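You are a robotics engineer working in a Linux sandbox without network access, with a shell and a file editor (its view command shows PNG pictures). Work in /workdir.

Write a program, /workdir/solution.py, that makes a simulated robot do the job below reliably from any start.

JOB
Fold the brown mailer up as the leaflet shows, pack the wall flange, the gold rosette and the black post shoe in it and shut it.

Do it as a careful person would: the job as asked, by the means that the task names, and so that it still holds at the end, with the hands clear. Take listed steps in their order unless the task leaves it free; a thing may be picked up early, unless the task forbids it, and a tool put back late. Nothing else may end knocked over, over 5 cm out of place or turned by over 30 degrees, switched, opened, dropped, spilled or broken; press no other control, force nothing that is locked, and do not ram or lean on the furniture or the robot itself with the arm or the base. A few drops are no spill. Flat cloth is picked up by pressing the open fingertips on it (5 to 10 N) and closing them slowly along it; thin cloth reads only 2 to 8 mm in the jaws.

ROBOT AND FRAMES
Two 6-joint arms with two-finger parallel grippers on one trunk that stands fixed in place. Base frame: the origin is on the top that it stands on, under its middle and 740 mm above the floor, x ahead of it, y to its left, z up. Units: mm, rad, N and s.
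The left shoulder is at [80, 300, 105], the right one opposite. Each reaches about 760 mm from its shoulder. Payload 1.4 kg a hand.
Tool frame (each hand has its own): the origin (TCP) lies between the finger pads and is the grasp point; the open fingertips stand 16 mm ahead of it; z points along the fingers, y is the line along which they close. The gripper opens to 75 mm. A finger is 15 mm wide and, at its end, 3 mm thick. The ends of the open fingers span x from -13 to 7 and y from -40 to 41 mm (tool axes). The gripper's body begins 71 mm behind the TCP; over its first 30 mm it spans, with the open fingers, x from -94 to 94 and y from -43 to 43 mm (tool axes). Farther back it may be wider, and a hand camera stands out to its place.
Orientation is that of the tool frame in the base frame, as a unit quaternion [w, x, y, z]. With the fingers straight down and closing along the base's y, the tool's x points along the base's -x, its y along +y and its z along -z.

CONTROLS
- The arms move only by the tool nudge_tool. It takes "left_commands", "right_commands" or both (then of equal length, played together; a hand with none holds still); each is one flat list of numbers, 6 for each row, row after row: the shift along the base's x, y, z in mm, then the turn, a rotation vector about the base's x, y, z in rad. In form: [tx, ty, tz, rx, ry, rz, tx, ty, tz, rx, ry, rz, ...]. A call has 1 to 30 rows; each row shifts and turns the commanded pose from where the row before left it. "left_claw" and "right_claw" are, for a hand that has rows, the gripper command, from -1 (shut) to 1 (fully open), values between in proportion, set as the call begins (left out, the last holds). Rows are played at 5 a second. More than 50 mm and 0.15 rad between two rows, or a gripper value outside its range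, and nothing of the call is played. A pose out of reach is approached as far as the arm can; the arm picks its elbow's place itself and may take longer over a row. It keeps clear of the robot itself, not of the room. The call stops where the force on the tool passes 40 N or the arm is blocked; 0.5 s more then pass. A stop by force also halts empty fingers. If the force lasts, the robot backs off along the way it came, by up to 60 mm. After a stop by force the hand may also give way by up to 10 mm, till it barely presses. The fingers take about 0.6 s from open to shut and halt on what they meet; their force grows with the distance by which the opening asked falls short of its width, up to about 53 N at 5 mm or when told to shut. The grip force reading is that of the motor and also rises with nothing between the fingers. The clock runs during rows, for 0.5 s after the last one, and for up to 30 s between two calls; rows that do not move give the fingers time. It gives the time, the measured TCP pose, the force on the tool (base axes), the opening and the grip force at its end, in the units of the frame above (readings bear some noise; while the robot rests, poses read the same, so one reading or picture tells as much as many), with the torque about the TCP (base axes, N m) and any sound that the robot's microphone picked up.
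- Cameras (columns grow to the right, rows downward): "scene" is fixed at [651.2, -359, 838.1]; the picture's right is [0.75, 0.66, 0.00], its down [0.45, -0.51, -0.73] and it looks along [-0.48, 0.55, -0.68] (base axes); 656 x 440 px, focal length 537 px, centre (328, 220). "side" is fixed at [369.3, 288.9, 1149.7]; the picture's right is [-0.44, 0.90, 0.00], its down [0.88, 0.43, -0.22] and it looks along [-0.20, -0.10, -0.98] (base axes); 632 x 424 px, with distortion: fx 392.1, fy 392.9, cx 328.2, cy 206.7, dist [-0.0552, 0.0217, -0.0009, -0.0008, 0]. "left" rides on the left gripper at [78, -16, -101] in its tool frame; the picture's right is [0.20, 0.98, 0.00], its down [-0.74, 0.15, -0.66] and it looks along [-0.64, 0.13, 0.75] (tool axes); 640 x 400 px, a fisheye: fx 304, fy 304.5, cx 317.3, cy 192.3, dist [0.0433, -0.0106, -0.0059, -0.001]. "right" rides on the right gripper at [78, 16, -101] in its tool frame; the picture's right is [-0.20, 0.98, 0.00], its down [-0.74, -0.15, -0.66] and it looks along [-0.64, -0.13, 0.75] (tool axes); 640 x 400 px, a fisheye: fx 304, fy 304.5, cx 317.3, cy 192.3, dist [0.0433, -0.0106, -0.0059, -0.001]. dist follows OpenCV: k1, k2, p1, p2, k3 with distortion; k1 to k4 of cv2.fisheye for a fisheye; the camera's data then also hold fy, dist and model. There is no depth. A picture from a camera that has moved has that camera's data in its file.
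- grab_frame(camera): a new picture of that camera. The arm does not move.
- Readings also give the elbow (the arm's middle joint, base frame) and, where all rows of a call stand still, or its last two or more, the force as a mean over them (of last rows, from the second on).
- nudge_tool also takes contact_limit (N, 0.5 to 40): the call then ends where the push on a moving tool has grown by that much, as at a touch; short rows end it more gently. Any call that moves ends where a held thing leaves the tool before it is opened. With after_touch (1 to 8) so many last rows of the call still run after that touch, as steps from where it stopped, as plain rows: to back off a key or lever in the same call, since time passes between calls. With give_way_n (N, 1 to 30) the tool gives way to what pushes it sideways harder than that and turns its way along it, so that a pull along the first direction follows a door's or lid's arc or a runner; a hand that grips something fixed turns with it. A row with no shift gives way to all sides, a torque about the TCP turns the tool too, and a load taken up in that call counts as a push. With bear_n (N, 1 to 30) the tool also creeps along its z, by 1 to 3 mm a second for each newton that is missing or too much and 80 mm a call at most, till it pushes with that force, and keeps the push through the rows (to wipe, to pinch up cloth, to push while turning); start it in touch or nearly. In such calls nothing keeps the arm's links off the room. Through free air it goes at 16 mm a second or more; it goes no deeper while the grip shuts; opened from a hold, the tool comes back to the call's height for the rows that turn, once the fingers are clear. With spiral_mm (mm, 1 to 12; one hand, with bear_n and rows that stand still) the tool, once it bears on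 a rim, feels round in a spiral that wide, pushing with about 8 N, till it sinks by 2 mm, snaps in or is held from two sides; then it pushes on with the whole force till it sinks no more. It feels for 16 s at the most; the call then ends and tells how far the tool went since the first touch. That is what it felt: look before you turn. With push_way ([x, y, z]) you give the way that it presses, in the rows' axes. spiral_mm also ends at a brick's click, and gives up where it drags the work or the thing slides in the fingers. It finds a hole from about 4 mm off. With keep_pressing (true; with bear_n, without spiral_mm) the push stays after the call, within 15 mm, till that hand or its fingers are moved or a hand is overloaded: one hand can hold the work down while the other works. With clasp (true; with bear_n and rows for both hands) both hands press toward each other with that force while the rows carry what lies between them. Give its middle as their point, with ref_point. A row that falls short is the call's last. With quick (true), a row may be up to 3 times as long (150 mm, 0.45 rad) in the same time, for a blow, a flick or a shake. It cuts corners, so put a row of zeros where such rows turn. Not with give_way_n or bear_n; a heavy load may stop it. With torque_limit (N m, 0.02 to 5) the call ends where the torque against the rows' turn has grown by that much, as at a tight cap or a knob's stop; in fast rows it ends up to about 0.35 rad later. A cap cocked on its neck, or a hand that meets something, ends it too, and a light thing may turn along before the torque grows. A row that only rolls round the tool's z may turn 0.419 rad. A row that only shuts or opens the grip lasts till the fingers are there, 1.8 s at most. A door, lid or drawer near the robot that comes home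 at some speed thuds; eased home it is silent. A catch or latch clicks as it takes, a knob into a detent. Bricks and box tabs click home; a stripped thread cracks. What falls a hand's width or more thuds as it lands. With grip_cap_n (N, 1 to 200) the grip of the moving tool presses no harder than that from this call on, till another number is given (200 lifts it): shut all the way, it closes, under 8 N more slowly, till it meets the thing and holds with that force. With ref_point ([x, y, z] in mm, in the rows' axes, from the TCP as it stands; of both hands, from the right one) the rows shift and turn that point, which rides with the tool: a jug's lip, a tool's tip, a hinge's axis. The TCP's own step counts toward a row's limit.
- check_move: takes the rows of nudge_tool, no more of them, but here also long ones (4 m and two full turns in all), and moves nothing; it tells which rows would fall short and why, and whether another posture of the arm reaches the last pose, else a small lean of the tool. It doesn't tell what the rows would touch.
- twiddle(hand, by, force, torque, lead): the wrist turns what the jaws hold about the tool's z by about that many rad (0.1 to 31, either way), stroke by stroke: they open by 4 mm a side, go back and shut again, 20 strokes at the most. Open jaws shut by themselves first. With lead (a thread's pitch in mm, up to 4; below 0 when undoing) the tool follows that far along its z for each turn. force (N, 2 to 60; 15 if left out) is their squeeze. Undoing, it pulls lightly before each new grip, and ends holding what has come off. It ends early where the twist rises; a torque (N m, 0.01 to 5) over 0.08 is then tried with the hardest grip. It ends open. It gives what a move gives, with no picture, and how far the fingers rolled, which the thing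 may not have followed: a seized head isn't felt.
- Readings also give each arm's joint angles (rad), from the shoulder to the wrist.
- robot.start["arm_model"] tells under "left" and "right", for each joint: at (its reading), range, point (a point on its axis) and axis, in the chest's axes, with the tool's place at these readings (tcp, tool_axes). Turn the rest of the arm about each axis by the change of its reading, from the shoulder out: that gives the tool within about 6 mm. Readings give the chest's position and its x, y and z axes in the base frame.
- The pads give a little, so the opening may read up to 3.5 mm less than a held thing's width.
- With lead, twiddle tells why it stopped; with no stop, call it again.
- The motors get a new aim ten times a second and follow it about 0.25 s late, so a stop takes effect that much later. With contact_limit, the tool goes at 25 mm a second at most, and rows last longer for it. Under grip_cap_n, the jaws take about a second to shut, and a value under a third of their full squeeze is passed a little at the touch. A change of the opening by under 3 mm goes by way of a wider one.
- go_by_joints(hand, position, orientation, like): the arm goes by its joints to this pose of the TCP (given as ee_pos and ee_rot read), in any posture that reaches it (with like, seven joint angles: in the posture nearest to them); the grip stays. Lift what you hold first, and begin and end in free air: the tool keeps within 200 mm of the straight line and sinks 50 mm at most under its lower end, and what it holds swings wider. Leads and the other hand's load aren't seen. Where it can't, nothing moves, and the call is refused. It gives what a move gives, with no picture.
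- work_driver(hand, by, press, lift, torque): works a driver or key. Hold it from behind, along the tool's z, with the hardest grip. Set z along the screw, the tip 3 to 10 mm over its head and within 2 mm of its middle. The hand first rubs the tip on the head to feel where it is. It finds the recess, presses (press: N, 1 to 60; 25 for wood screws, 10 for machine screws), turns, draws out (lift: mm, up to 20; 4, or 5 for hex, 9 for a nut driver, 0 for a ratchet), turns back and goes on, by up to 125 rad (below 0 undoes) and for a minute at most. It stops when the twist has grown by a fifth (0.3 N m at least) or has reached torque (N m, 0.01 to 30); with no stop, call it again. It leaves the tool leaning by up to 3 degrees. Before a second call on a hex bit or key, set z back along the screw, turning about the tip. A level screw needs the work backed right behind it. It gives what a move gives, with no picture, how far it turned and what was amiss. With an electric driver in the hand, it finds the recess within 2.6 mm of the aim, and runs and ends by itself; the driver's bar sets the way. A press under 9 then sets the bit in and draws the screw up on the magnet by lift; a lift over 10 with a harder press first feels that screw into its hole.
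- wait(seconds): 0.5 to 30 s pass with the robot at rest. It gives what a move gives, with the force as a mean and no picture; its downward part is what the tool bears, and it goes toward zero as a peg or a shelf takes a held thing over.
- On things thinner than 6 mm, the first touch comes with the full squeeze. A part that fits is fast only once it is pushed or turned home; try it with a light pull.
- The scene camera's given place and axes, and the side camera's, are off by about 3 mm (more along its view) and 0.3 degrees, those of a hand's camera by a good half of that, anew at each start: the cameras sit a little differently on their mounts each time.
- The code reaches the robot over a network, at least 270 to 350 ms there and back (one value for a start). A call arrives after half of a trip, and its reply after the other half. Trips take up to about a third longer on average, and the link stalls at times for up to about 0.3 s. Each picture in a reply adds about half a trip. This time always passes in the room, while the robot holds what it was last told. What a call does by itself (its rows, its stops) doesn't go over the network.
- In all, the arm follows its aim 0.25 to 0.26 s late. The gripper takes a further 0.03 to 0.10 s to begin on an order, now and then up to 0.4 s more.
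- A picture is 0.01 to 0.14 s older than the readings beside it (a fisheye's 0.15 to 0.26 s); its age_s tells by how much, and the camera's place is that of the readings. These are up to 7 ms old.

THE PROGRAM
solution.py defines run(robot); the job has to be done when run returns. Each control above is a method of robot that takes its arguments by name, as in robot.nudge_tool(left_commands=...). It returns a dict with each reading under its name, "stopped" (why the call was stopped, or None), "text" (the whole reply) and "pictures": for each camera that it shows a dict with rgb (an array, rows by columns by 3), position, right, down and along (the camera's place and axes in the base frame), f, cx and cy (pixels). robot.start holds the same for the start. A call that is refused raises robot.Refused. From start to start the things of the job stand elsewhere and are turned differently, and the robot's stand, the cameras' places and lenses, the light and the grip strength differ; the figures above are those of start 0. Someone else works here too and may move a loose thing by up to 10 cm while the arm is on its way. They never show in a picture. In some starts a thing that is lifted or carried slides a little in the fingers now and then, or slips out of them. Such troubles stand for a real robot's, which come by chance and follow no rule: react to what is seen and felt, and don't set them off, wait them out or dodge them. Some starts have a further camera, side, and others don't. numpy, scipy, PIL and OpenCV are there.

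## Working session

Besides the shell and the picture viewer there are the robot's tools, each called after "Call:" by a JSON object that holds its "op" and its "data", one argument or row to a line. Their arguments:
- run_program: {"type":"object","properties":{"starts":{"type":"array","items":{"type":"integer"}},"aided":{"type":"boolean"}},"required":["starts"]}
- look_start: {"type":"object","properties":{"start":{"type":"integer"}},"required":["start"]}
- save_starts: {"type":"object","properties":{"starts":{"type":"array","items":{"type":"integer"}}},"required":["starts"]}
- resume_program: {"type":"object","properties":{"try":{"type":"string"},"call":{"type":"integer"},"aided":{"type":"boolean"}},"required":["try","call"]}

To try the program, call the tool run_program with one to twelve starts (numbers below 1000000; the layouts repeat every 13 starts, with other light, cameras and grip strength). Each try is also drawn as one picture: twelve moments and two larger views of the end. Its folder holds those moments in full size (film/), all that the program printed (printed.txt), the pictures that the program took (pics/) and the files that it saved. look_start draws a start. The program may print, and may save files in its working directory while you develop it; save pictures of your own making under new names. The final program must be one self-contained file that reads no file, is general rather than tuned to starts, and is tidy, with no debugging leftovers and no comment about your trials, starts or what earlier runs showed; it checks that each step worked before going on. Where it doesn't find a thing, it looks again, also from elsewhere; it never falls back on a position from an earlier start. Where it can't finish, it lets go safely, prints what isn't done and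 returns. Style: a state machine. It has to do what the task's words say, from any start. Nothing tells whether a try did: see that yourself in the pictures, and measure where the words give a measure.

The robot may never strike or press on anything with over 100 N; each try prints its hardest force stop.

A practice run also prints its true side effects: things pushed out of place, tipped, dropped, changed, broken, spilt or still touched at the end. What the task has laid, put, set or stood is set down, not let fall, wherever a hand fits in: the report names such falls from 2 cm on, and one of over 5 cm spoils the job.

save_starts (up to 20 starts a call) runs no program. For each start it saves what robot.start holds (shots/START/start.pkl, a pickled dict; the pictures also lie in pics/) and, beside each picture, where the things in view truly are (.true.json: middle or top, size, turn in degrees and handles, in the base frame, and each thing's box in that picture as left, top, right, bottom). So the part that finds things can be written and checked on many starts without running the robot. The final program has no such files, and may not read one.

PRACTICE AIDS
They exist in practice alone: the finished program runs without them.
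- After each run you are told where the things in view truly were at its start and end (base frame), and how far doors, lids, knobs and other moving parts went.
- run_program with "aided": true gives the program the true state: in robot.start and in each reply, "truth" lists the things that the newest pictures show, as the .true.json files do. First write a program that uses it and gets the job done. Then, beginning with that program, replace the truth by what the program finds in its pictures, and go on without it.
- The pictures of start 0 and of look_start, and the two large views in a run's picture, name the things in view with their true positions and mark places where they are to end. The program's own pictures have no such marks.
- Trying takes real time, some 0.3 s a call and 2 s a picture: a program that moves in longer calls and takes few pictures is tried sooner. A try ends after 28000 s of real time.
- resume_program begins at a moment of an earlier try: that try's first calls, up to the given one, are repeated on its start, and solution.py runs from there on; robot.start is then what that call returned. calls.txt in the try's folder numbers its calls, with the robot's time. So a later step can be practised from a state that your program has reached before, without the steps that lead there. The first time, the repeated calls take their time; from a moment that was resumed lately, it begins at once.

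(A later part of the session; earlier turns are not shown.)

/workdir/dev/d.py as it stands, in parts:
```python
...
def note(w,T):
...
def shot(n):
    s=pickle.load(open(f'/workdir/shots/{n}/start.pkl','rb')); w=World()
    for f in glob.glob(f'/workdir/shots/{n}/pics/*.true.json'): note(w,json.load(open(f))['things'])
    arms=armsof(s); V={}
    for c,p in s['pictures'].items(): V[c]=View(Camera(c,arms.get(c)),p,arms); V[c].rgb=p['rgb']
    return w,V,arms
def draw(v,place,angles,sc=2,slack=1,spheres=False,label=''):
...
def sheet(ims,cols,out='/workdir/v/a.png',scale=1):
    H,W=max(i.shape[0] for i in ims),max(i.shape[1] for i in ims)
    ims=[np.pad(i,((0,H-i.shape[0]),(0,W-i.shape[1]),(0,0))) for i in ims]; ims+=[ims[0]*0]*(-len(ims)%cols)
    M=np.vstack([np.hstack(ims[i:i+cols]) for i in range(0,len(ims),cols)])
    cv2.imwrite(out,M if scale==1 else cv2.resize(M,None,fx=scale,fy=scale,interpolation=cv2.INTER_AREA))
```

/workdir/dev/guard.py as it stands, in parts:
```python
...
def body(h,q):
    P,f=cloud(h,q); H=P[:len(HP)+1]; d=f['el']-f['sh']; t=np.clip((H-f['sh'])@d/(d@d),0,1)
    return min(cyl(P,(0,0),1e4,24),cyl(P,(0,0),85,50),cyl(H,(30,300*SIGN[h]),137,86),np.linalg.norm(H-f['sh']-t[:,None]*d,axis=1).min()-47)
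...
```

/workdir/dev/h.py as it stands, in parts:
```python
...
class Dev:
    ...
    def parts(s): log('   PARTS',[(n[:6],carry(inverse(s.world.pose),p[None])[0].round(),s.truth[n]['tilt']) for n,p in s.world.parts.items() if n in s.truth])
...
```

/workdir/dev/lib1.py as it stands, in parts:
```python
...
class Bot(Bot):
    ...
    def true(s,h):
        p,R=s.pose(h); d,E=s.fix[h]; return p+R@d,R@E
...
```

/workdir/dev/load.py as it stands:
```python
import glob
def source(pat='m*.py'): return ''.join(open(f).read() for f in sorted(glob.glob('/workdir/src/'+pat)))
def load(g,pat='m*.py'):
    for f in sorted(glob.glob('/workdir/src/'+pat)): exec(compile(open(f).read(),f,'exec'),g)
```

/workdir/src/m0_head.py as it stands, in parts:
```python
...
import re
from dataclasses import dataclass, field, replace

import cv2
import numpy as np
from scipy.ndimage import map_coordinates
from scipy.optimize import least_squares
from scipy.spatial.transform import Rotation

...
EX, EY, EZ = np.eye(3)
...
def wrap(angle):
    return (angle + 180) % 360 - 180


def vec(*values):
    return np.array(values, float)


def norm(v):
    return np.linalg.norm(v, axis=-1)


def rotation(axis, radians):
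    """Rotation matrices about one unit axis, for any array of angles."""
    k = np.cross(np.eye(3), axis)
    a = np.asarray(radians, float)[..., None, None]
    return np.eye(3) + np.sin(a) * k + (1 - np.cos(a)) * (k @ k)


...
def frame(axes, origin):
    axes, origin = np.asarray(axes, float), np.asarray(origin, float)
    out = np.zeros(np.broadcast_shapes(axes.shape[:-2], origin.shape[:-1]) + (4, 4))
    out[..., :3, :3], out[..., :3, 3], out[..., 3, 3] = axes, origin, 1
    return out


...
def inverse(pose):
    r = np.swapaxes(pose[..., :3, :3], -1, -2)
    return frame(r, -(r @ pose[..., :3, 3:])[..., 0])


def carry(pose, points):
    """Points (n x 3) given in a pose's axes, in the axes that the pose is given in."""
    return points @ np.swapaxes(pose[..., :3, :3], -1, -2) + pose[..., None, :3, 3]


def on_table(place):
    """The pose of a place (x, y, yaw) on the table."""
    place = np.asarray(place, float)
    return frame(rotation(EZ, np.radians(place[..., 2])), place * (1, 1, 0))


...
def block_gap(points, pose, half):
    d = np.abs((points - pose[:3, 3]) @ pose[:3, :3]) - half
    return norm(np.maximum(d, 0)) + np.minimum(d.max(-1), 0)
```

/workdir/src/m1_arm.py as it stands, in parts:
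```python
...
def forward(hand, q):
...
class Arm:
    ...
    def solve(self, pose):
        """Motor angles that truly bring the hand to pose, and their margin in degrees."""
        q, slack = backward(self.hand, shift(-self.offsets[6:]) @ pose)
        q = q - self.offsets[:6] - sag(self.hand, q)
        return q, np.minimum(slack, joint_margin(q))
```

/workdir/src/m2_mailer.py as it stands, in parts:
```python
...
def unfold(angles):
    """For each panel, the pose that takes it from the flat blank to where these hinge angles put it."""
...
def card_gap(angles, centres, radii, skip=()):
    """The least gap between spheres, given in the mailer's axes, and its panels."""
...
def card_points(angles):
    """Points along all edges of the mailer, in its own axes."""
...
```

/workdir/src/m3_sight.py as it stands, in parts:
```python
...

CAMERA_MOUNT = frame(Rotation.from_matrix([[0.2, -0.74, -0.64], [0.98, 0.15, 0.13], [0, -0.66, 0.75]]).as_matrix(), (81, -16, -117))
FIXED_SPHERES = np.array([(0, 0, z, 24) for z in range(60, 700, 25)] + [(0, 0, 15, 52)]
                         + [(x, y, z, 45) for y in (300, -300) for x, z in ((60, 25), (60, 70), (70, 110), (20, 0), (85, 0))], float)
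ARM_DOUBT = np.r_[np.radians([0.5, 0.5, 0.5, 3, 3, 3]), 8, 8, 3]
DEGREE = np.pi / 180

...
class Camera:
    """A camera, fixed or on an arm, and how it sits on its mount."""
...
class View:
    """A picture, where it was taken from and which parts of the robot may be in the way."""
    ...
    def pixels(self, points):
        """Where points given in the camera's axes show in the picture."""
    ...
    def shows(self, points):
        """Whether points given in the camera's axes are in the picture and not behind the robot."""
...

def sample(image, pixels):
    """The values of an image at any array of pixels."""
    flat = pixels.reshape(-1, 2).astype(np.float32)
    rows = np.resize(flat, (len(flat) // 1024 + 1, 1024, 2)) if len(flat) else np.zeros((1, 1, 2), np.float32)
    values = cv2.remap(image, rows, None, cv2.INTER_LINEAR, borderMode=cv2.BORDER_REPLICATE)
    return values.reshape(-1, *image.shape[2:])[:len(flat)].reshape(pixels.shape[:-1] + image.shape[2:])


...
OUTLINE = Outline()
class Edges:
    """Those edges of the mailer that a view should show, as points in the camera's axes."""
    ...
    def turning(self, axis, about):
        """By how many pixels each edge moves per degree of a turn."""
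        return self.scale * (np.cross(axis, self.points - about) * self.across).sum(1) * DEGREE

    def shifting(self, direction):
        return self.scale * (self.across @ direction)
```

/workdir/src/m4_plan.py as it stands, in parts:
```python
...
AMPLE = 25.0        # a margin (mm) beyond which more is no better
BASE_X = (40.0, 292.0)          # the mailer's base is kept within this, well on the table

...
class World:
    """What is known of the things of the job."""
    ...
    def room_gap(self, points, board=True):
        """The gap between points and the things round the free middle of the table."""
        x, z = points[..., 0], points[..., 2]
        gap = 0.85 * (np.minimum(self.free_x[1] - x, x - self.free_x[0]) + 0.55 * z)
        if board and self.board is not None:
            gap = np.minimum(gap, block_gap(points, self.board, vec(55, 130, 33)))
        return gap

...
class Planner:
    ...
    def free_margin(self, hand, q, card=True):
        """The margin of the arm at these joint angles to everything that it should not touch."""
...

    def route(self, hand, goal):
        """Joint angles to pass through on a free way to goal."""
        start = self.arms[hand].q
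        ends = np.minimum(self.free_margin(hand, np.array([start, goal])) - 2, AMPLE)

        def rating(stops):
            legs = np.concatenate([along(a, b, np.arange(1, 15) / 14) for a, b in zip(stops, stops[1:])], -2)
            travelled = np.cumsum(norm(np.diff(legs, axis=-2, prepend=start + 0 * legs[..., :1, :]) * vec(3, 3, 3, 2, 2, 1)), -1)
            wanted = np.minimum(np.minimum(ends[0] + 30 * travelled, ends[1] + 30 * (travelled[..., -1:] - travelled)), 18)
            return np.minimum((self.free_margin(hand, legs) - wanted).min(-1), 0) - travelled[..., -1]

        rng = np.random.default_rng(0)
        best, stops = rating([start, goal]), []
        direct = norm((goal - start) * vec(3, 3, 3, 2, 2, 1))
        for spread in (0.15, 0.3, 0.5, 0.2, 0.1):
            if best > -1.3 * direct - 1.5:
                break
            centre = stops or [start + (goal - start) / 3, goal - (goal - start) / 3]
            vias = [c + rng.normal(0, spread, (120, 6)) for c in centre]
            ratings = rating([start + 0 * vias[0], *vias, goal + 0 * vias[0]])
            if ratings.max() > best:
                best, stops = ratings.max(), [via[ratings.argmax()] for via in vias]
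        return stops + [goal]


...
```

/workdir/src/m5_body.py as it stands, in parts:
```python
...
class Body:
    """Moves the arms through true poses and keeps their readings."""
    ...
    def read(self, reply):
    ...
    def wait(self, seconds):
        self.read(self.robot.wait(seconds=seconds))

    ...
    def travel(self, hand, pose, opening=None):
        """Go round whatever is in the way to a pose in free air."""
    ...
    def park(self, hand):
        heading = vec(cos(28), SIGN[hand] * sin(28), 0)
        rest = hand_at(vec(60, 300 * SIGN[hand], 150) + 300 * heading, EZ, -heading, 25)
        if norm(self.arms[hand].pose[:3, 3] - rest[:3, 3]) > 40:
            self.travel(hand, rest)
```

View /workdir/v/a.png

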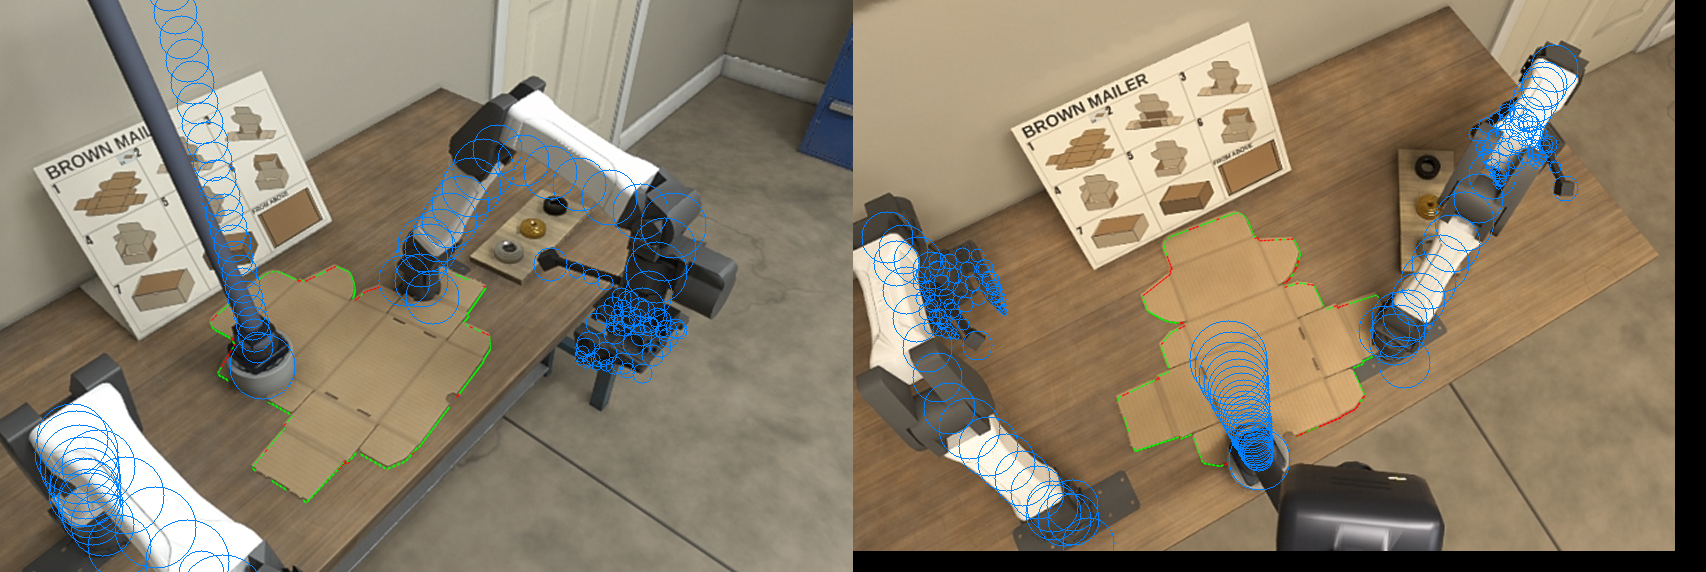

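```bash
cd /workdir; python3 - <<'E'
s=open('src/m3_sight.py').read()
s=s.replace("[(0, 0, z, 24) for z in range(60, 700, 25)]","[(-0.16 * z, 0, z, 26) for z in range(60, 700, 25)]")
s=s.replace('''

def sample(image, pixels):''','''
    @cached_property
    def card_map(self):
        """1 where the picture has the colour of card, -1 where it has not, 0 where it cannot tell."""
        table = carry(inverse(self.pose), grid(range(-40, 300, 20), range(-500, 501, 20), [0]))
        yellow = cv2.GaussianBlur(self.shades[..., 1], (0, 0), 1.5)
        wood = np.percentile(np.append(sample(yellow, self.pixels(table[self.shows(table)])), yellow[::40, ::40]), 40)
        card = np.clip((yellow - wood) / 0.04 - 1, -1, 1)
        for centre, radius in zip(*self.blockers):
            cv2.circle(card, np.int32(self.pixels(centre)), int(self.focal[0] * radius / norm(centre)), 0, -1)
        card[[0, -1]], card[:, [0, -1]] = 0, 0
        return card

    def cardness(self, points):
        """How well each set of points, given in the camera's axes, lies on what looks like card."""
        return sample(self.card_map, self.pixels(points.astype(np.float32))).mean(-1)


def sample(image, pixels):''')
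s+='''

def fit(views, world, doubts, blurs=(6, 3, 1.5, 0.8), calibrate=False):
    """Adjust the mailer's place and the hinge angles named in doubts till the model's edges lie on those in the views.

    doubts tells how far each may be off. To calibrate is to adjust the arms and the cameras' mounts as well.
    Returns how far the place and the angles may still be off."""
    names = [name for name in doubts if name != "place"]
    angles = np.array([world.angles[name] for name in names], float)
    blocks = {"place": (world.place, doubts["place"]), "angles": (angles, [doubts[name] for name in names])}
    for view in views:
        blocks[view] = view.offsets, VIEW_DOUBT
        if calibrate:
            blocks[view.camera] = view.camera.offsets, view.camera.doubt
            if view.camera.arm:
                blocks[view.camera.arm] = view.camera.arm.offsets, ARM_DOUBT
    doubt = np.concatenate([d for _, d in blocks.values()])
    spans = dict(zip(blocks, np.split(np.arange(len(doubt)), np.cumsum([len(v) for v, _ in blocks.values()]))))
    start, change = np.concatenate([v for v, _ in blocks.values()]), np.zeros(len(doubt))
    for blur in blurs:
        slopes, weights, evidence = [], [], []
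        for view in views:
            edges = Edges(view, world.place, world.angles)
            slope = np.zeros((len(edges.points), len(doubt)))
            for key, columns in edges.slopes(names).items():
                if key in spans and len(columns):
                    slope[:, spans[key]] = np.transpose(columns)
            offsets, speaks = edges.evidence(3 * blur + 2)
            slopes.append(slope * doubt), weights.append(0.3 * edges.weights), evidence.append(speaks)
        slopes, weights, likely = np.vstack(slopes), np.concatenate(weights), np.exp(1.3 * np.vstack(evidence))
        step = np.zeros(len(doubt))
        for _ in range(6):
            away = offsets - (slopes @ step)[:, None]
            share = likely * np.exp(-0.5 * (away / blur) ** 2) + 1e-9
            share /= share.sum(1, keepdims=True)
            pull = (share * away).sum(1)
            sharp = np.clip(1 - ((share * away ** 2).sum(1) - pull ** 2) / blur ** 2, 0.1, 1)
            hessian = slopes.T @ (slopes * (weights * sharp / blur ** 2)[:, None]) + np.eye(len(doubt))
            step += np.linalg.solve(hessian, slopes.T @ (weights * pull / blur ** 2) - change - step)
        change += step
        for key, (values, _) in blocks.items():
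            values[:] = (start + change * doubt)[spans[key]]
        world.angles.update(zip(names, angles))
    left = np.sqrt(np.diag(np.linalg.inv(hessian))) * doubt
    return dict(zip(names, left[spans["angles"]]), place=left[spans["place"]])


def support(views, world, slack=1.0):
    """How much of the mailer's edges the views should show, and what speaks for them on average."""
    edges = [Edges(view, world.place, world.angles) for view in views]
    amount = sum(e.weights.sum() for e in edges)
    return amount, sum(e.support(slack).sum() for e in edges) / (amount + 10)


def face_points(angles):
    """Points spread over the faces of the mailer, in its own axes."""
    points = []
    for name, pose in unfold(angles).items():
        ring = np.pad(PANELS[name].outline, ((0, 0), (0, 1)))
        inward = (ring.mean(0) - ring) / norm(ring.mean(0) - ring)[:, None]
        points.append(carry(pose, np.vstack([ring + 8 * inward, (ring + np.roll(ring, 1, 0) + ring.mean(0)) / 3]) + CARD / 2 * EZ))
    return np.vstack(points)


def search(views, world, places, count=4):
    """Try the mailer at these places; the most card-like are fitted, and the best of those becomes its place."""
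    points = face_points(world.angles)
    scores = np.concatenate([sum(view.cardness(carry(inverse(view.pose) @ on_table(batch), points)) for view in views)
                             for batch in np.array_split(places, len(places) // 2000 + 1)])
    trials = []
    for _ in range(count):
        best = places[scores.argmax()]
        scores[norm((places - best)[:, :2]) + 2 * np.abs(wrap(places[:, 2] - best[2])) < 30] = -np.inf
        trial = replace(world, place=best.copy())
        for view in views:
            view.offsets[:] = 0
        fit(views, trial, {"place": (15, 15, 5)}, (10, 6, 3, 1.5))
        trials.append((np.prod(support(views, trial, 1.5)), trial.place))
    world.place = max(trials, key=lambda trial: trial[0])[1]


def align_wrist(views, world):
    """A first guess of a wrist's offsets, from views of the mailer by its camera."""
    arm, points = views[0].camera.arm, carry(world.pose, face_points(world.angles))
    offsets = arm.offsets + np.pad(np.radians(grid(*[np.arange(-9, 9.1, 1.5)] * 3)), ((0, 0), (3, 3)))
    scores = sum(view.cardness(carry(inverse(forward(arm.hand, view.q + offsets[:, :6] + sag(arm.hand, view.q)).pose
                                             @ view.mount), points - arm.offsets[6:])) for view in views)
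    arm.offsets[:] = offsets[scores.argmax()]
'''
s=s.replace('''    def shifting(self, direction):
        return self.scale * (self.across @ direction)
''','''    def shifting(self, direction):
        return self.scale * (self.across @ direction)

    def slopes(self, names):
        """How the edges move with the mailer's place, with these hinge angles, with the camera and with its arm."""
        view, box, camera = self.view, self.box, self.view.camera
        slopes = {"place": [self.shifting(axis) for axis in view.pose[:2, :3]] + [self.turning(box[:3, 2], box[:3, 3])], "angles": []}
        for name in names:
            i = OUTLINE.names.index(name)
            slopes["angles"].append(OUTLINE.hangs[self.panel, i] * self.turning(self.poses[i, :3, :3] @ PANELS[name].axis,
                                                                              carry(self.poses[i], PANELS[name].hinge[None])))
        slopes[view] = slopes[camera] = [-self.shifting(axis) for axis in np.eye(3)] + [-self.turning(axis, 0) for axis in np.eye(3)]
        if camera.arm:
            links, seen = camera.arm.links(view.q), inverse(view.pose)
            slopes[camera.arm] = ([-self.turning(seen[:3, :3] @ axis, carry(seen, point[None])) / DEGREE
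                                   for axis, point in zip(links.axes, links.points)] + [-self.shifting(axis) for axis in seen[:3, :3].T])
        return slopes
''')
s=s.replace("DEGREE = np.pi / 180","VIEW_DOUBT = vec(0.7, 0.7, 0.7, 0.15, 0.15, 0.15)\nDEGREE = np.pi / 180")
open('src/m3_sight.py','w').write(s)
s=open('src/m0_head.py').read()
s=s.replace("from dataclasses import dataclass, field, replace\n","from dataclasses import dataclass, field, replace\nfrom functools import cached_property\n")
s=s.replace("from scipy.ndimage import map_coordinates\nfrom scipy.optimize import least_squares\n","")
s=s.replace('''def rotation(axis''','''def grid(*values):
    return np.array(list(itertools.product(*values)), float)


def rotation(axis''')
open('src/m0_head.py','w').write(s)
E
cat > dev/u2.py <<'E'
from d import *
ims=[]
G=grid(range(40,300,16),range(-330,331,16),range(0,360,6))
for n in list(range(26))+[34,47]:
    o=f'{n:2d}'
    for cs in(['scene'],['side'],['scene','side']):
        w,V,arms=shot(n); true=w.place.copy(); vs=[V[c] for c in cs]
        t=time.time(); search(vs,w,G); t=time.time()-t
        d=w.place-true; d[2]=wrap(d[2]); o+=f' | {d} {np.array(support(vs,w,1.5))} {t:.1f}s'
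    if n in(2,7,8,20): ims+=[draw(V['scene'],w.place,w.angles,.8),cv2.resize(cv2.cvtColor((V['scene'].card_map*127+128).astype(np.uint8),cv2.COLOR_GRAY2BGR),None,fx=.8,fy=.8)]
    print(o)
sheet(ims,4)
E
cd dev; python3 u2.py
```

```text
 0 | [-1.9  0.8  0.4] [235.6   0.8] 1.5s | [ -46.5  -51.8 -109.5] [244.2  -0.7] 1.2s | [-2.6 -1.8  0.5] [461.9   0.8] 2.7s
 1 | [ -64.   -62.8 -113.4] [265.8  -0.3] 1.3s | [ -71.9  -30.1 -108. ] [241.   -0.4] 1.3s | [-115.5   -5.6 -108.3] [465.5  -0.4] 2.5s
 2 | [-45.6  45.6  93.7] [173.   -0.1] 1.4s | [ -69.6   19.3 -100.7] [230.   -0.6] 1.4s | [-81.3 -23.5 -96.3] [464.2  -0.6] 2.6s
 3 | [-14.8  83.9  33.3] [212.7  -0.5] 1.1s | [-1.4  1.6 -0.3] [221.9   0.8] 1.1s | [-0.9  1.5 -0.3] [471.7   0.8] 2.4s
 4 | [-46.4 102.1 108.5] [238.   -0.3] 1.2s | [ -66.3  -34.  -109.8] [223.3  -0.5] 1.2s | [ -61.2  -34.5 -110. ] [443.7  -0.5] 2.6s
 5 | [  48. -435.   98.] [0. 0.] 1.2s | [ -69.1   21.7 -100.2] [225.9  -0.6] 1.8s | [-22.6  66.5  95.2] [514.9  -0.5] 3.2s
 6 | [-61.3  59.9 100.5] [180.7  -0.4] 1.8s | [ -61.   -30.2 -108.8] [200.2  -0.6] 2.0s | [-60.1  62.7  99.9] [380.8  -0.4] 5.2s
 7 | [119.4 -60.7 148.1] [262.4  -0.3] 1.4s | [ 58.   46.3 -96.5] [192.   -0.7] 1.3s | [  49.2   32.5 -109.8] [407.   -0.5] 2.8s
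 8 | [ 150.8 -145.6  172.4] [215.5   0. ] 1.7s | [  43.9 -104.9  109.9] [238.6  -0.6] 1.7s | [ 166.6 -127.3 -179.9] [494.5  -0.2] 2.7s
 9 | [-109.2  -46.9   94.6] [181.3  -0.5] 1.3s | [-58.1  47.9  94.9] [231.7  -0.6] 1.5s | [-55.4  46.1  94.7] [521.2  -0.5] 3.8s
10 | [-0.  -5.7  0. ] [287.4   0.8] 1.3s | [ 2.7 -2.4 -0. ] [253.3   0.9] 1.4s | [ 0.8 -3.1  0. ] [540.6   1. ] 2.8s
11 | [ 3.  -3.6  0.1] [232.5   0.5] 1.4s | [ 94.  -10.1  90.7] [224.   -0.6] 1.4s | [ 89.1 -38.8 100.9] [435.8  -0.5] 2.8s
12 | [ 5.9 10.6  0.8] [217.    0.8] 1.5s | [2.  1.4 0.3] [270.5   0.8] 1.3s | [3.9 6.7 0.5] [490.7   0.7] 2.6s
13 | [ 6.5 -1.6  0.2] [230.7   0.9] 1.2s | [-73.1 -38.8 -99.7] [261.7  -0.5] 0.9s | [ -71.4  -31.5 -101.1] [501.8  -0.5] 2.2s
14 | [-78.6 -40.5 -96.6] [255.1  -0.2] 1.2s | [ -63.5  -27.8 -108.7] [242.7  -0.6] 1.2s | [-62.1  70.6 100.1] [480.8  -0.5] 2.4s
15 | [ 6.1 -8.7  0.7] [108.3   0.8] 0.9s | [-27.3  71.2  96.1] [239.2  -0.5] 1.0s | [-38.3  81.8 100.3] [397.   -0.5] 1.9s
16 | [-104.9  -38.8 -108.5] [218.9  -0.5] 0.9s | [ 3.5  0.5 -0.5] [212.1   0.7] 0.9s | [ -65.3  -69.4 -100.4] [429.3  -0.7] 1.8s
17 | [-77.6 -57.6 -99.9] [253.1  -0.3] 1.0s | [ -71.4  -12.  -103.8] [234.1  -0.6] 0.9s | [ -79.   -55.  -100.1] [498.6  -0.5] 2.2s
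18 | [-1.1 -2.1 -0.2] [148.6   0.8] 0.8s | [-82.5 103.8 150.7] [228.7  -0.5] 0.9s | [-2.1 -3.1 -0.1] [402.9   0.8] 1.8s
19 | [ -61.1  -77.8 -113.4] [242.3  -0.4] 0.9s | [-52.4  55.9  96.2] [215.6  -0.5] 0.9s | [-57.4  58.9  97.5] [484.6  -0.4] 1.9s
20 | [ 73.1 -91.8 109.1] [215.2  -0.3] 0.9s | [5.2 5.1 0.1] [213.6   0.8] 0.9s | [ 69.9 -92.9 109.5] [400.2  -0.5] 1.7s
21 | [ 51.2 -99.4 109.2] [231.7  -0.4] 0.9s | [  35.4 -102.6  108.9] [222.9  -0.4] 1.0s | [  46.3 -101.7  109.5] [454.1  -0.5] 1.9s
22 | [ 36.  -68.6   7. ] [103.8  -0.2] 0.8s | [-60.5  23.2 128.3] [192.5  -0.3] 0.9s | [ -64.7 -106.3 -111. ] [357.8  -0.4] 2.0s
23 | [ 1.2  5.  -0.1] [186.    0.8] 1.2s | [1.  7.2 0.3] [240.2   0.8] 1.1s | [1.4 6.2 0.1] [424.2   0.8] 2.2s
24 | [141.9 -39.3 158.2] [169.7  -0.4] 1.2s | [  97.3   92.3 -151.4] [215.3  -0.5] 1.3s | [ 54.   71.1 -99.4] [460.3  -0.4] 2.7s
25 | [1.  7.  0.6] [229.1   0.9] 1.3s | [ 0.9 -1.7  0.4] [252.   1.] 1.0s | [0.8 3.2 0.5] [482.    0.9] 2.0s
34 | [  15.7 -112.    46.9] [171.9  -0.1] 1.0s | [ 76.2 -43.7 -86.4] [246.7  -0.4] 0.9s | [ 156.7 -132.5 -179.8] [456.3  -0.3] 1.9s
47 | [ 58.1 -31.7 -78.2] [214.3  -0.1] 1.0s | [ 61.6 -17.2 -79.1] [247.1  -0.5] 0.9s | [ 58.7 -21.9 -78.4] [457.3  -0.4] 1.9s
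```

View /workdir/v/a.png

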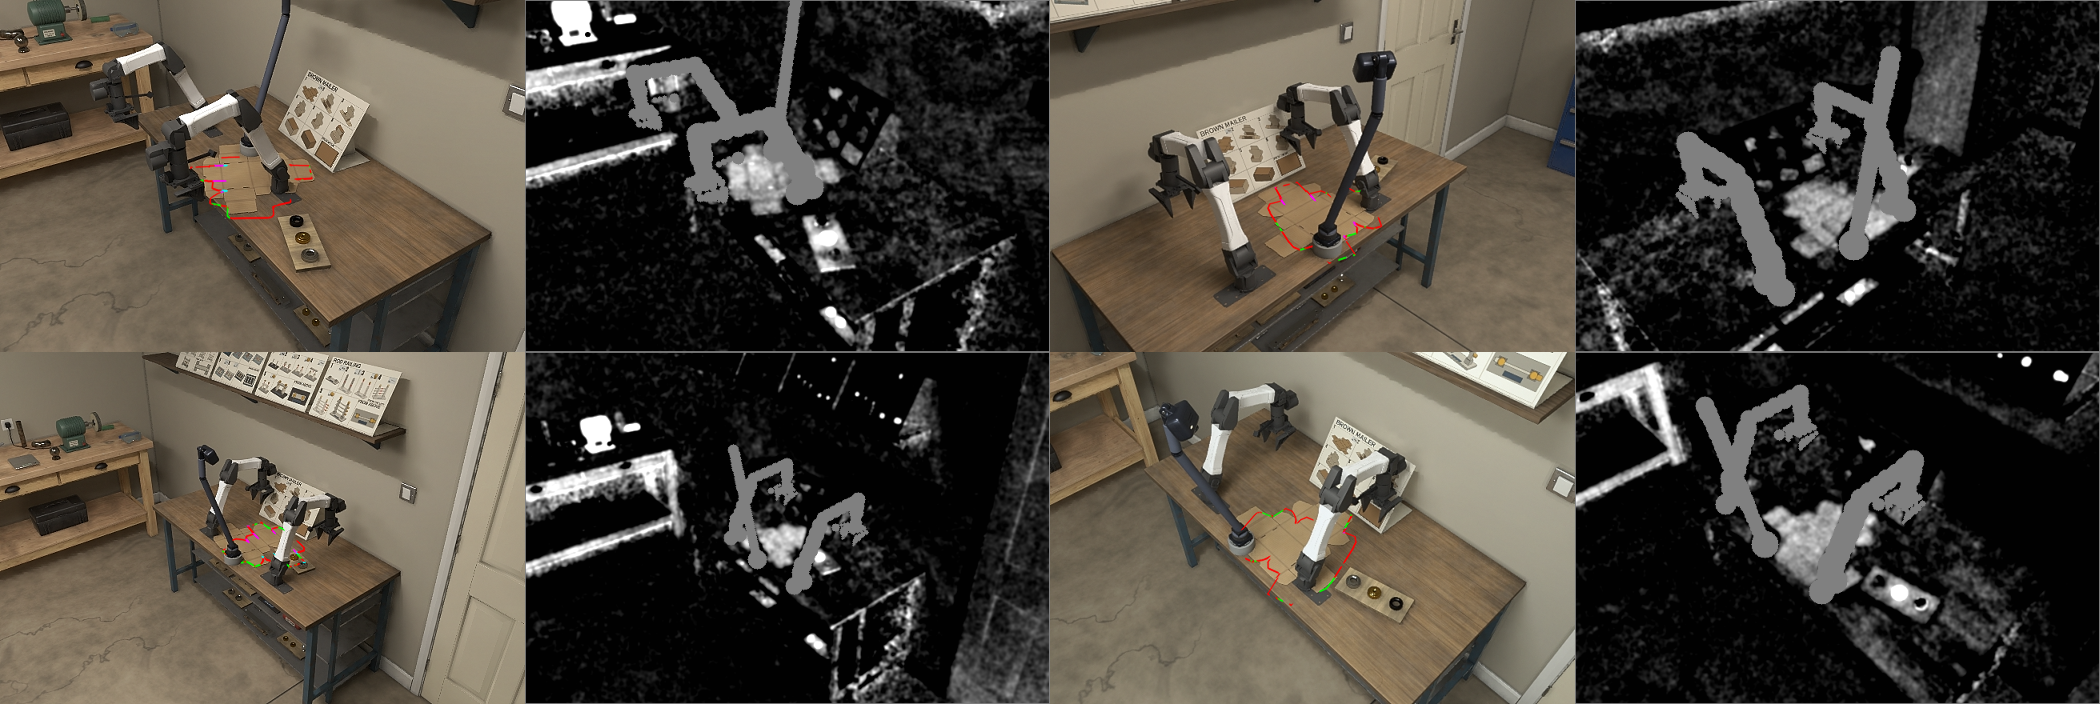

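```bash
cd /workdir; python3 - <<'E'
s=open('src/m3_sight.py').read()
a=s.index("def face_points(angles):"); b=s.index("def search(")
s=s[:a]+'''def rim_points(angles):
    """Points a little inside the mailer's cut edges, then as many a little outside, in its own axes."""
    o = OUTLINE
    cut = np.flatnonzero(o.crease == 0)[::3]
    poses = np.array(list(unfold(angles).values()))[o.panel[cut]]
    inside, outside = (carry(poses, (o.points[cut] + away * o.normals[cut] + CARD / 2 * EZ)[:, None]) for away in (-12, 12))
    free = card_gap(angles, outside, 0) > 6
    return np.vstack([inside[free, 0], outside[free, 0]])


'''+s[b:]
s=s.replace("face_points(","rim_points(")
s=s.replace('''        """How well each set of points, given in the camera's axes, lies on what looks like card."""
        return sample(self.card_map, self.pixels(points.astype(np.float32))).mean(-1)''','''        """How well each set of rim points, given in the camera's axes, parts what looks like card from what does not."""
        inside, outside = np.split(sample(self.card_map, self.pixels(points.astype(np.float32))), 2, -1)
        return (inside - outside).mean(-1)''')
s=s.replace("count=4","count=6")
open('src/m3_sight.py','w').write(s)
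E
cd dev; python3 u2.py
```

```text
 0 | [-1.1  0.1  0.4] [236.5   0.7] 1.2s | [-3.9 -4.6  0.6] [222.    0.7] 1.1s | [-2.2 -2.2  0.5] [463.9   0.7] 2.2s
 1 | [-1.4 -6.1 -0.1] [247.7   0.9] 1.1s | [-7.7 -3.7  0.2] [244.9   0.9] 1.1s | [-4.2 -3.8  0.1] [483.7   0.9] 2.2s
 2 | [ 3.1 14.   0.6] [153.   0.] 1.0s | [-1.7 -1.   0.5] [234.9   0.8] 1.0s | [-2.4 -0.7  0.5] [369.8   0.8] 1.5s
 3 | [-1.1  1.  -0.3] [247.3   0.8] 0.8s | [-1.5  0.7 -0.3] [221.9   0.8] 0.7s | [-0.9  1.9 -0.3] [470.1   0.8] 1.6s
 4 | [ 7.4  1.  -0.1] [160.1   0.8] 1.1s | [ 1.   0.7 -0.3] [199.4   1. ] 1.0s | [ 3.6  2.9 -0.2] [360.3   1. ] 2.1s
 5 | [ 0.6 -9.1  0. ] [223.8   0.7] 1.1s | [0.3 0.8 0.2] [249.8   0.8] 1.1s | [ 0.3 -4.8  0.1] [476.5   0.8] 2.2s
 6 | [ 8.3 -5.5  0.1] [179.6   0.8] 1.0s | [-1.6  0.7  0.2] [175.2   0.8] 1.0s | [ 3.8 -2.3 -0. ] [351.8   0.7] 2.0s
 7 | [-1.7 11.6 -0.7] [253.9   0.6] 1.1s | [-2.  1. -0.] [243.7   0.8] 0.9s | [-0.6  3.9 -0.2] [488.9   0.8] 1.6s
 8 | [11.8  7.1  0.2] [182.2   0.5] 0.8s | [ 5.6 -3.5  0.3] [218.9   0.8] 0.8s | [ 5.8 -1.7  0.3] [400.1   0.8] 1.6s
 9 | [ 4.8 -7.6 -0.4] [243.6   0.9] 1.1s | [ 1.5 -1.1 -0.6] [236.3   0.5] 1.1s | [ 2.9 -4.3 -0.5] [480.4   0.8] 1.8s
10 | [ 0.6 -6.4 -0. ] [287.5   1. ] 1.0s | [ 2.5 -1.4  0.1] [253.3   0.9] 0.9s | [ 1.3 -4.7 -0. ] [541.7   1. ] 2.2s
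11 | [ 3.  -3.6  0.1] [230.1   0.9] 1.0s | [-0.3 -2.3  0.3] [275.4   0.9] 1.0s | [ 0.5 -2.5  0.2] [506.5   0.9] 1.7s
12 | [ 5.7 11.9  0.8] [214.8   0.9] 1.0s | [1.4 2.1 0.3] [270.5   0.8] 0.9s | [3.9 6.7 0.5] [486.6   0.9] 2.0s
13 | [ 6.5 -2.9  0.2] [234.3   0.9] 1.1s | [-1.4  3.4  0.3] [236.6   0.8] 1.1s | [ 3.6 -0.4  0.3] [466.9   0.9] 2.1s
14 | [-5.5  9.5  0.4] [160.1   0.6] 0.9s | [-0.2  0.7  0.3] [242.8   0.9] 0.8s | [-2.3  4.8  0.4] [402.3   0.8] 1.8s
15 | [ 9.3 -3.8  0.8] [110.5   0.6] 1.1s | [-0.5  0.2  0.5] [217.1   0.8] 1.0s | [ 3.6 -2.8  0.5] [325.4   0.6] 1.8s
16 | [ 2.  -1.8 -0.1] [207.3   0.9] 0.9s | [ 3.5 -2.3 -0.5] [212.1   0.7] 0.8s | [ 2.8 -0.8 -0.2] [420.7   0.7] 1.8s
17 | [ 3.1 -0.6 -0.2] [196.8   0.8] 0.8s | [-2.2  2.6 -0. ] [217.5   0.8] 0.8s | [ 0.9  0.8 -0.1] [417.8   0.8] 1.8s
18 | [-0.2  0.5 -0.1] [149.8   0.9] 1.0s | [-2.3 -2.8  0.1] [250.    0.7] 1.1s | [-1.1 -1.3 -0. ] [400.4   0.8] 2.1s
19 | [-4.4  2.2  0.5] [220.8   0.8] 1.0s | [-0.1 -1.6  0. ] [221.1   0.7] 1.1s | [-1.8 -0.1  0.1] [445.7   0.8] 2.1s
20 | [7.1 0.1 0.2] [201.7   0.6] 1.1s | [ 2.7  5.4 -0. ] [213.6   0.8] 0.9s | [6.3 2.1 0.2] [412.8   0.8] 2.2s
21 | [1.2 1.1 0.5] [200.    0.8] 1.1s | [-3.6  2.1  0.3] [240.4   1. ] 1.1s | [-0.8  1.5  0.4] [441.3   0.8] 2.2s
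22 | [-0.7  1.2 -0.7] [195.    0.8] 1.1s | [-7.4 -2.  -0.1] [220.    0.6] 1.1s | [-3.2  0.6 -0.6] [416.7   0.7] 2.2s
23 | [ 1.2  5.  -0.1] [186.    0.8] 1.1s | [1.  7.2 0.3] [237.2   0.8] 1.2s | [0.9 6.9 0.1] [429.3   0.8] 2.2s
24 | [-0.7  2.2 -0.2] [169.4   0.6] 1.1s | [-1.8  6.8  0.2] [242.1   0.9] 1.1s | [-1.1  3.4  0.2] [412.6   0.8] 2.2s
25 | [1.  7.  0.6] [229.9   1. ] 1.1s | [ 0.3 -0.9  0.4] [253.   1.] 1.1s | [0.5 2.8 0.5] [483.7   1. ] 2.2s
34 | [-11.2  -1.    0.6] [136.9   0.6] 0.9s | [-2.5  1.   0.6] [231.6   1. ] 0.8s | [-4.4  1.3  0.5] [367.5   0.9] 2.1s
47 | [-3.7 -3.7  0.3] [196.6   0.8] 1.3s | [1.5 0.  0.4] [240.8   1. ] 1.4s | [ 0.4 -0.4  0.3] [436.9   0.9] 2.6s
```

```bash
cd /workdir; python3 - <<'E'
s=open('src/m3_sight.py').read()
s=s.replace('''        trials.append((np.prod(support(views, trial, 1.5)), trial.place))
    world.place = max(trials, key=lambda trial: trial[0])[1]
''','''        trials.append((np.prod(support(views, trial, 1.5)), trial.place, [view.offsets.copy() for view in views]))
    _, world.place, offsets = max(trials, key=lambda trial: trial[0])
    for view, offset in zip(views, offsets):
        view.offsets = offset
''')
a=s.index("CAMERA_MOUNT"); b=s.index("FIXED_SPHERES")
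s=s[:a]+s[b:]
open('src/m3_sight.py','w').write(s)
s=open('src/m4_plan.py').read()
s=s.replace('''        if board and self.board is not None:
            gap = np.minimum(gap, block_gap(points, self.board, vec(55, 130, 33)))
''','''        if board:
            gap = np.minimum(gap, z - 33 if self.board is None else block_gap(points, self.board, vec(55, 130, 33)))
''')
s=s.replace('''    def route(self, hand, goal):''','''    def vantage(self, hand, mount, points, unlike=()):
        """A pose of the hand from which its camera, at mount, has a good view of points, unlike those at other joint angles."""
        arm, rng = self.arms[hand], np.random.default_rng(len(unlike))
        heading, slope, roll = np.radians(rng.uniform((0, 25, -70), (360, 85, 70), (6000, 3))).T
        axes = rotation(EZ, heading) @ rotation(EX, -np.pi / 2 - slope) @ rotation(EZ, roll)
        eye = points.mean(0) + rng.normal(0, 35, (6000, 3)) - rng.uniform(220, 420, (6000, 1)) * axes[..., 2]
        cameras = frame(axes @ rotation(EX, -0.25), eye)
        q, margin = arm.solve(cameras @ inverse(mount))
        q, cameras = q[margin > 6], cameras[margin > 6]
        local = carry(inverse(cameras), points)
        side, up = np.degrees(np.arctan2(local[..., :2], local[..., 2:])).T
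        value = ((np.abs(side) < 52) & (up > -34) & (up < 8)).mean(0) * (300 / norm(local).mean(-1)) ** 0.5
        value = value * (0.4 - cameras[:, 2, 2]) ** 0.5 - 0.015 * norm((q - arm.q) * JOINT_EFFORT)
        if len(unlike):
            value += 0.25 * np.minimum(norm(q[:, None] - np.array(unlike)).min(-1), 1.5)
        for batch in np.array_split(np.argsort(-value), len(value) // 60 + 1):
            free = batch[self.free_margin(hand, q[batch]) > 18] if len(batch) else []
            if len(free):
                return arm.links(q[free[0]]).pose
        return None

    def route(self, hand, goal):''')
s=s.replace("vec(3, 3, 3, 2, 2, 1)","JOINT_EFFORT")
s=s.replace("BASE_X =","JOINT_EFFORT = vec(3, 3, 3, 2, 2, 1)\nBASE_X =",1)
open('src/m4_plan.py','w').write(s)
E
cat > src/m5_eyes.py <<'E'


# ------------------------------------------------------------------------------------- looking

class Eyes:
    """Takes pictures and brings the world up to date with them."""

    def __init__(self, body, world):
        self.body, self.world = body, world
        pictures = body.robot.start["pictures"]
        self.cameras = {name: Camera(name, body.arms.get(name)) for name in pictures}
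        self.fixed = [name for name in pictures if name not in HANDS]
        self.mounts = {hand: View(self.cameras[hand], pictures[hand], body.arms).mount for hand in HANDS}

    def view(self, name):
        return View(self.cameras[name], self.body.robot.grab_frame(camera=name)["pictures"][name], self.body.arms)

    def view_of(self, hand, points, unlike=()):
        """Take the hand to where its camera sees these points well; returns the views taken, if any."""
        pose = self.body.planner.vantage(hand, self.mounts[hand], points, [view.q for view in unlike])
        if pose is None:
            return []
        self.body.travel(hand, pose, None if self.body.arms[hand].loaded else 75)
        self.body.wait(0.5)
        return [self.view(hand)]

    def survey(self):
        """Find the flat blank, and learn from it how the arms and cameras truly stand."""
        world = self.world
        views = [self.view(name) for name in self.fixed]
        search(views, world, grid(range(40, 300, 16), range(-330, 331, 16), range(0, 360, 6)))
        for hand in HANDS:
            own = []
            for _ in range(5):
                own += self.view_of(hand, carry(world.pose, card_points(world.angles)), own)
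                if len(own) <= 2:
                    align_wrist(own, world)
                fit(own, replace(world, place=world.place.copy()), {"place": (5, 5, 1)}, (10, 6, 3, 1.5), calibrate=True)
            self.body.park(hand)
            views += own
        fit(views, world, {"place": (10, 10, 2)}, (4, 2, 1, 0.8), calibrate=True)
        return views
E
cat > dev/h2.py <<'E'
"""dev harness for the whole program: logging and saving of pictures"""
import sys,traceback
sys.path.insert(0,'/workdir/dev')
from d import *
LOG=open('log.txt','w'); T0=time.time()
def log(*a): print(*a,file=LOG,flush=True)
class Spy:
    def __init__(s,r): s.r=r; s.n=0; s.start=dict(r.start); s.Refused=r.Refused; s.tag=''; s.last=r.start; s.spent={}; s.true=World(); note(s.true,r.start.get('truth') or [])
    def __getattr__(s,n):
        def f(**k):
            t=time.time(); r=getattr(s.r,n)(**k); s.n+=1; s.text=r['text']; s.spent[n]=s.spent.get(n,0)+vec(1,time.time()-t)
            if 'left_ee_pos' in r: s.last=r
            if n=='grab_frame':
                c=k['camera']; p=r['pictures'][c]; note(s.true,r.get('truth') or [])
                pickle.dump(dict(cam=c,tag=s.tag,pic=p,truth=r.get('truth'),read={a:b for a,b in s.last.items() if a not in('pictures','truth','text')}),open(f'p{s.n:03d}.pkl','wb'))
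            return r
        return f
E
cat > solution.py <<'E'
import sys; sys.path.insert(0,'/workdir/dev')
from h2 import *
def run(robot):
    robot=Spy(robot); log('t0',time.strftime('%X'),os.getpid())
    w=World(); b=Body(robot,w); e=Eyes(b,w)
    V=e.survey()
    log(w.place,robot.true.place,[f'{a:.0f}/{s:.2f}' for a,s in (support([v],w) for v in V)])
    for h in HANDS: log(h,np.degrees(b.arms[h].offsets[:6]),b.arms[h].offsets[6:],e.cameras[h].offsets)
    pickle.dump({h:b.arms[h].offsets for h in HANDS},open('cal.pkl','wb'))
    P=np.array(list(robot.true.parts.values()))
    if len(P):
        h=LEFT if P[0,1]>0 else RIGHT; robot.tag='parts'
        v=e.view_of(h,P); e.view_of(h,P,v)
    log('t1',time.strftime('%X'),robot.spent,robot.last['time_s'],time.process_time())
E
cat > dev/u3.py <<'E'
from d import *
for n in (0,3,8,12):
    w,V,arms=shot(n); w.board=None; p=Planner(arms,w)
    for h in HANDS:
        Q=[]
        for k in range(5):
            t=time.time(); P=p.vantage(h,V[h].mount,carry(w.pose,card_points(w.angles)),Q); q=arms[h].solve(P)[0]; Q.append(q); r=p.route(h,q); arms[h].q=q; C=P@V[h].mount
            print(n,h,np.degrees(q),C[:3,3],C[:3,2].round(2),len(r),f'{time.time()-t:.2f}')
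        arms[h].q=shot(n)[2][h].q
E
cd dev; python3 u3.py
```

```text
0 left [ 18.  -18.9 134.3  78.6  45.2  75.5] [170.3 124.3 271.9] [-0.2  0.  -1. ] 1 0.07
0 left [121.5  -5.2 130.5  74.5 129.7 -47.5] [ 86.2 147.1 235.8] [ 0.  -0.3 -1. ] 3 1.93
0 left [ 31.8   8.1 117.9  80.2  69.3  26.8] [142.1 145.3 214.2] [ 0.1  0.1 -1. ] 3 1.88
0 left [ 12.9   1.2 131.4  80.9  46.2  40.6] [177.4 158.5 242.2] [-0.2 -0.1 -1. ] 1 0.08
0 left [ 46.2 -35.3 137.3  70.2  52.6 103.6] [ 84.   85.7 276.2] [-0.1  0.1 -1. ] 1 0.08
0 right [  8.8 -20.7 143.5  72.7  20.7  63.3] [ 171.6 -179.   289.4] [-0.1  0.5 -0.9] 1 0.07
0 right [37.5 36.6 89.  77.5 20.6 49.4] [278.1  -9.6 243.6] [-0.3  0.4 -0.9] 1 0.07
0 right [141.1   1.4 129.1  57.4 156.8 -99.3] [-72.5 -53.1 264.8] [ 0.3  0.3 -0.9] 3 4.78
0 right [ 63.6  -9.4  82.2  77.6  61.1 106.7] [ 66.8   5.4 449.2] [ 0.2  0.1 -1. ] 3 4.34
0 right [ 41.1   9.2 126.2  20.3  22.8  88.5] [202.5 -32.5 246.9] [-0.1  0.5 -0.9] 1 0.07
3 left [ 13.5  -0.2 125.4  81.6  56.5  48.7] [187.6 144.9 240.7] [-0.1  0.1 -1. ] 1 0.08
3 left [100.6 -16.2 131.   75.7 124.4 -89. ] [164.5 112.3 252.5] [-0.1  0.1 -1. ] 3 1.03
3 left [111.8  -1.4 127.7  81.1 110.5 -41.6] [102.  169.4 218.1] [-0.1 -0.1 -1. ] 3 3.90
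3 left [ 40.4   7.2 124.9  79.6  77.2  19.1] [104.2 173.6 195.7] [ 0.1  0.1 -1. ] 3 1.09
3 left [  7.7 -25.4 131.9  79.5  55.3  76.2] [179.2 145.2 272.6] [-0.1  0.1 -1. ] 1 0.05
3 right [31.1 14.6 87.7 80.  31.2 85. ] [295.6 -18.2 358.8] [-0.3  0.2 -0.9] 1 0.04
3 right [ 24.4 -28.1 149.   26.2  23.8  99.9] [ 166.7 -134.2  287.3] [ 0.1  0.5 -0.9] 1 0.05
3 right [124.2  38.8  78.3  80.7 157.5 -97.5] [-95.7 120.5 260.3] [ 0.5  0.1 -0.9] 3 3.98
3 right [137.8   0.2 122.4  61.3 159.  -77. ] [-32.2 -78.7 297.5] [ 0.2  0.5 -0.8] 3 3.16
3 right [ 132.2  -55.6  157.3   27.1  146.2 -110.4] [  96.5 -160.1  274.8] [-0.3  0.7 -0.7] 3 3.76
8 left [-16.6  -3.2 134.2  81.5  36.3  44.2] [231.8 236.3 262.5] [-0.1 -0.3 -0.9] 1 0.05
8 left [  98.9  -23.4  118.3   76.6  119.4 -106.3] [166.6  87.4 315.4] [-0.2 -0.1 -1. ] 3 0.91
8 left [  8.3 -40.8 133.2  71.6  44.7 108. ] [198.1 154.  326.8] [-0.1 -0.1 -1. ] 1 0.06
8 left [-23.8 -30.2 138.2  74.7  35.6  68.5] [209.1 231.3 299. ] [ 0.1 -0.2 -1. ] 1 0.06
8 left [-30.2 -18.7 147.8  69.4  31.3  63.8] [225.4 260.9 249.9] [ 0.  -0.3 -0.9] 1 0.07
8 right [ 12.1  12.1 115.2  65.9  20.2  58.8] [ 293.9 -147.6  278.8] [-0.1  0.5 -0.9] 1 0.06
8 right [  7.5 -38.1 162.6  17.6  16.6 104.2] [ 164.4 -190.1  261.7] [ 0.2  0.6 -0.8] 1 0.05
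8 right [ 11.4 -58.  134.4  76.1  33.1  90.1] [  73.  -173.9  359.1] [ 0.2  0.3 -0.9] 1 0.05
8 right [ -6.4 -15.7 156.5  65.3  12.8  67.1] [ 200.5 -225.1  244.2] [-0.2  0.6 -0.8] 1 0.06
8 right [ 134.7  -27.8  141.4   57.6  154.3 -102.4] [  30.4 -110.9  302.1] [ 0.2  0.4 -0.9] 3 0.88
12 left [ -2.3  -0.2 138.   80.5  22.2  11.7] [162.  228.1 249.3] [ 0.2 -0.6 -0.8] 1 0.05
12 left [ 11.5 -14.4 121.6  70.3  30.5  94.8] [265.3 138.3 339.7] [-0.2 -0.3 -0.9] 1 0.05
12 left [128.5  -1.2 120.5  69.7 152.7 -75.7] [ 14.3  64.6 302.7] [ 0.2 -0.4 -0.9] 3 4.18
12 left [ 129.7  -36.8  152.1   51.   159.8 -104.3] [ 64.2 142.4 284.5] [ 0.3 -0.4 -0.9] 3 0.84
12 left [ 15.6 -25.2 155.1  34.1  24.2  99.6] [192. 151. 246.] [-0.1 -0.4 -0.9] 3 0.79
12 right [-17.2 -10.9 133.2  80.9  35.1  54.3] [ 235.1 -233.3  283.3] [-0.   0.3 -1. ] 1 0.05
12 right [ 23.3 -53.3 131.5  80.6  57.7 111.9] [ 119.6 -138.9  323.6] [ 0.  -0.1 -1. ] 1 0.06
12 right [105.8 -37.  130.7  77.5 128.  -95.3] [ 160.7 -155.3  307.7] [-0.1  0.2 -1. ] 3 0.80
12 right [112.1  -0.9 122.5  80.6 122.5 -43.3] [  99.  -144.2  243. ] [ 0.   0.2 -1. ] 1 0.07
12 right [  3.  -14.6 111.6  82.   51.8 105.7] [ 307.3 -158.8  332.1] [-0.3 -0.  -1. ] 3 3.23
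```

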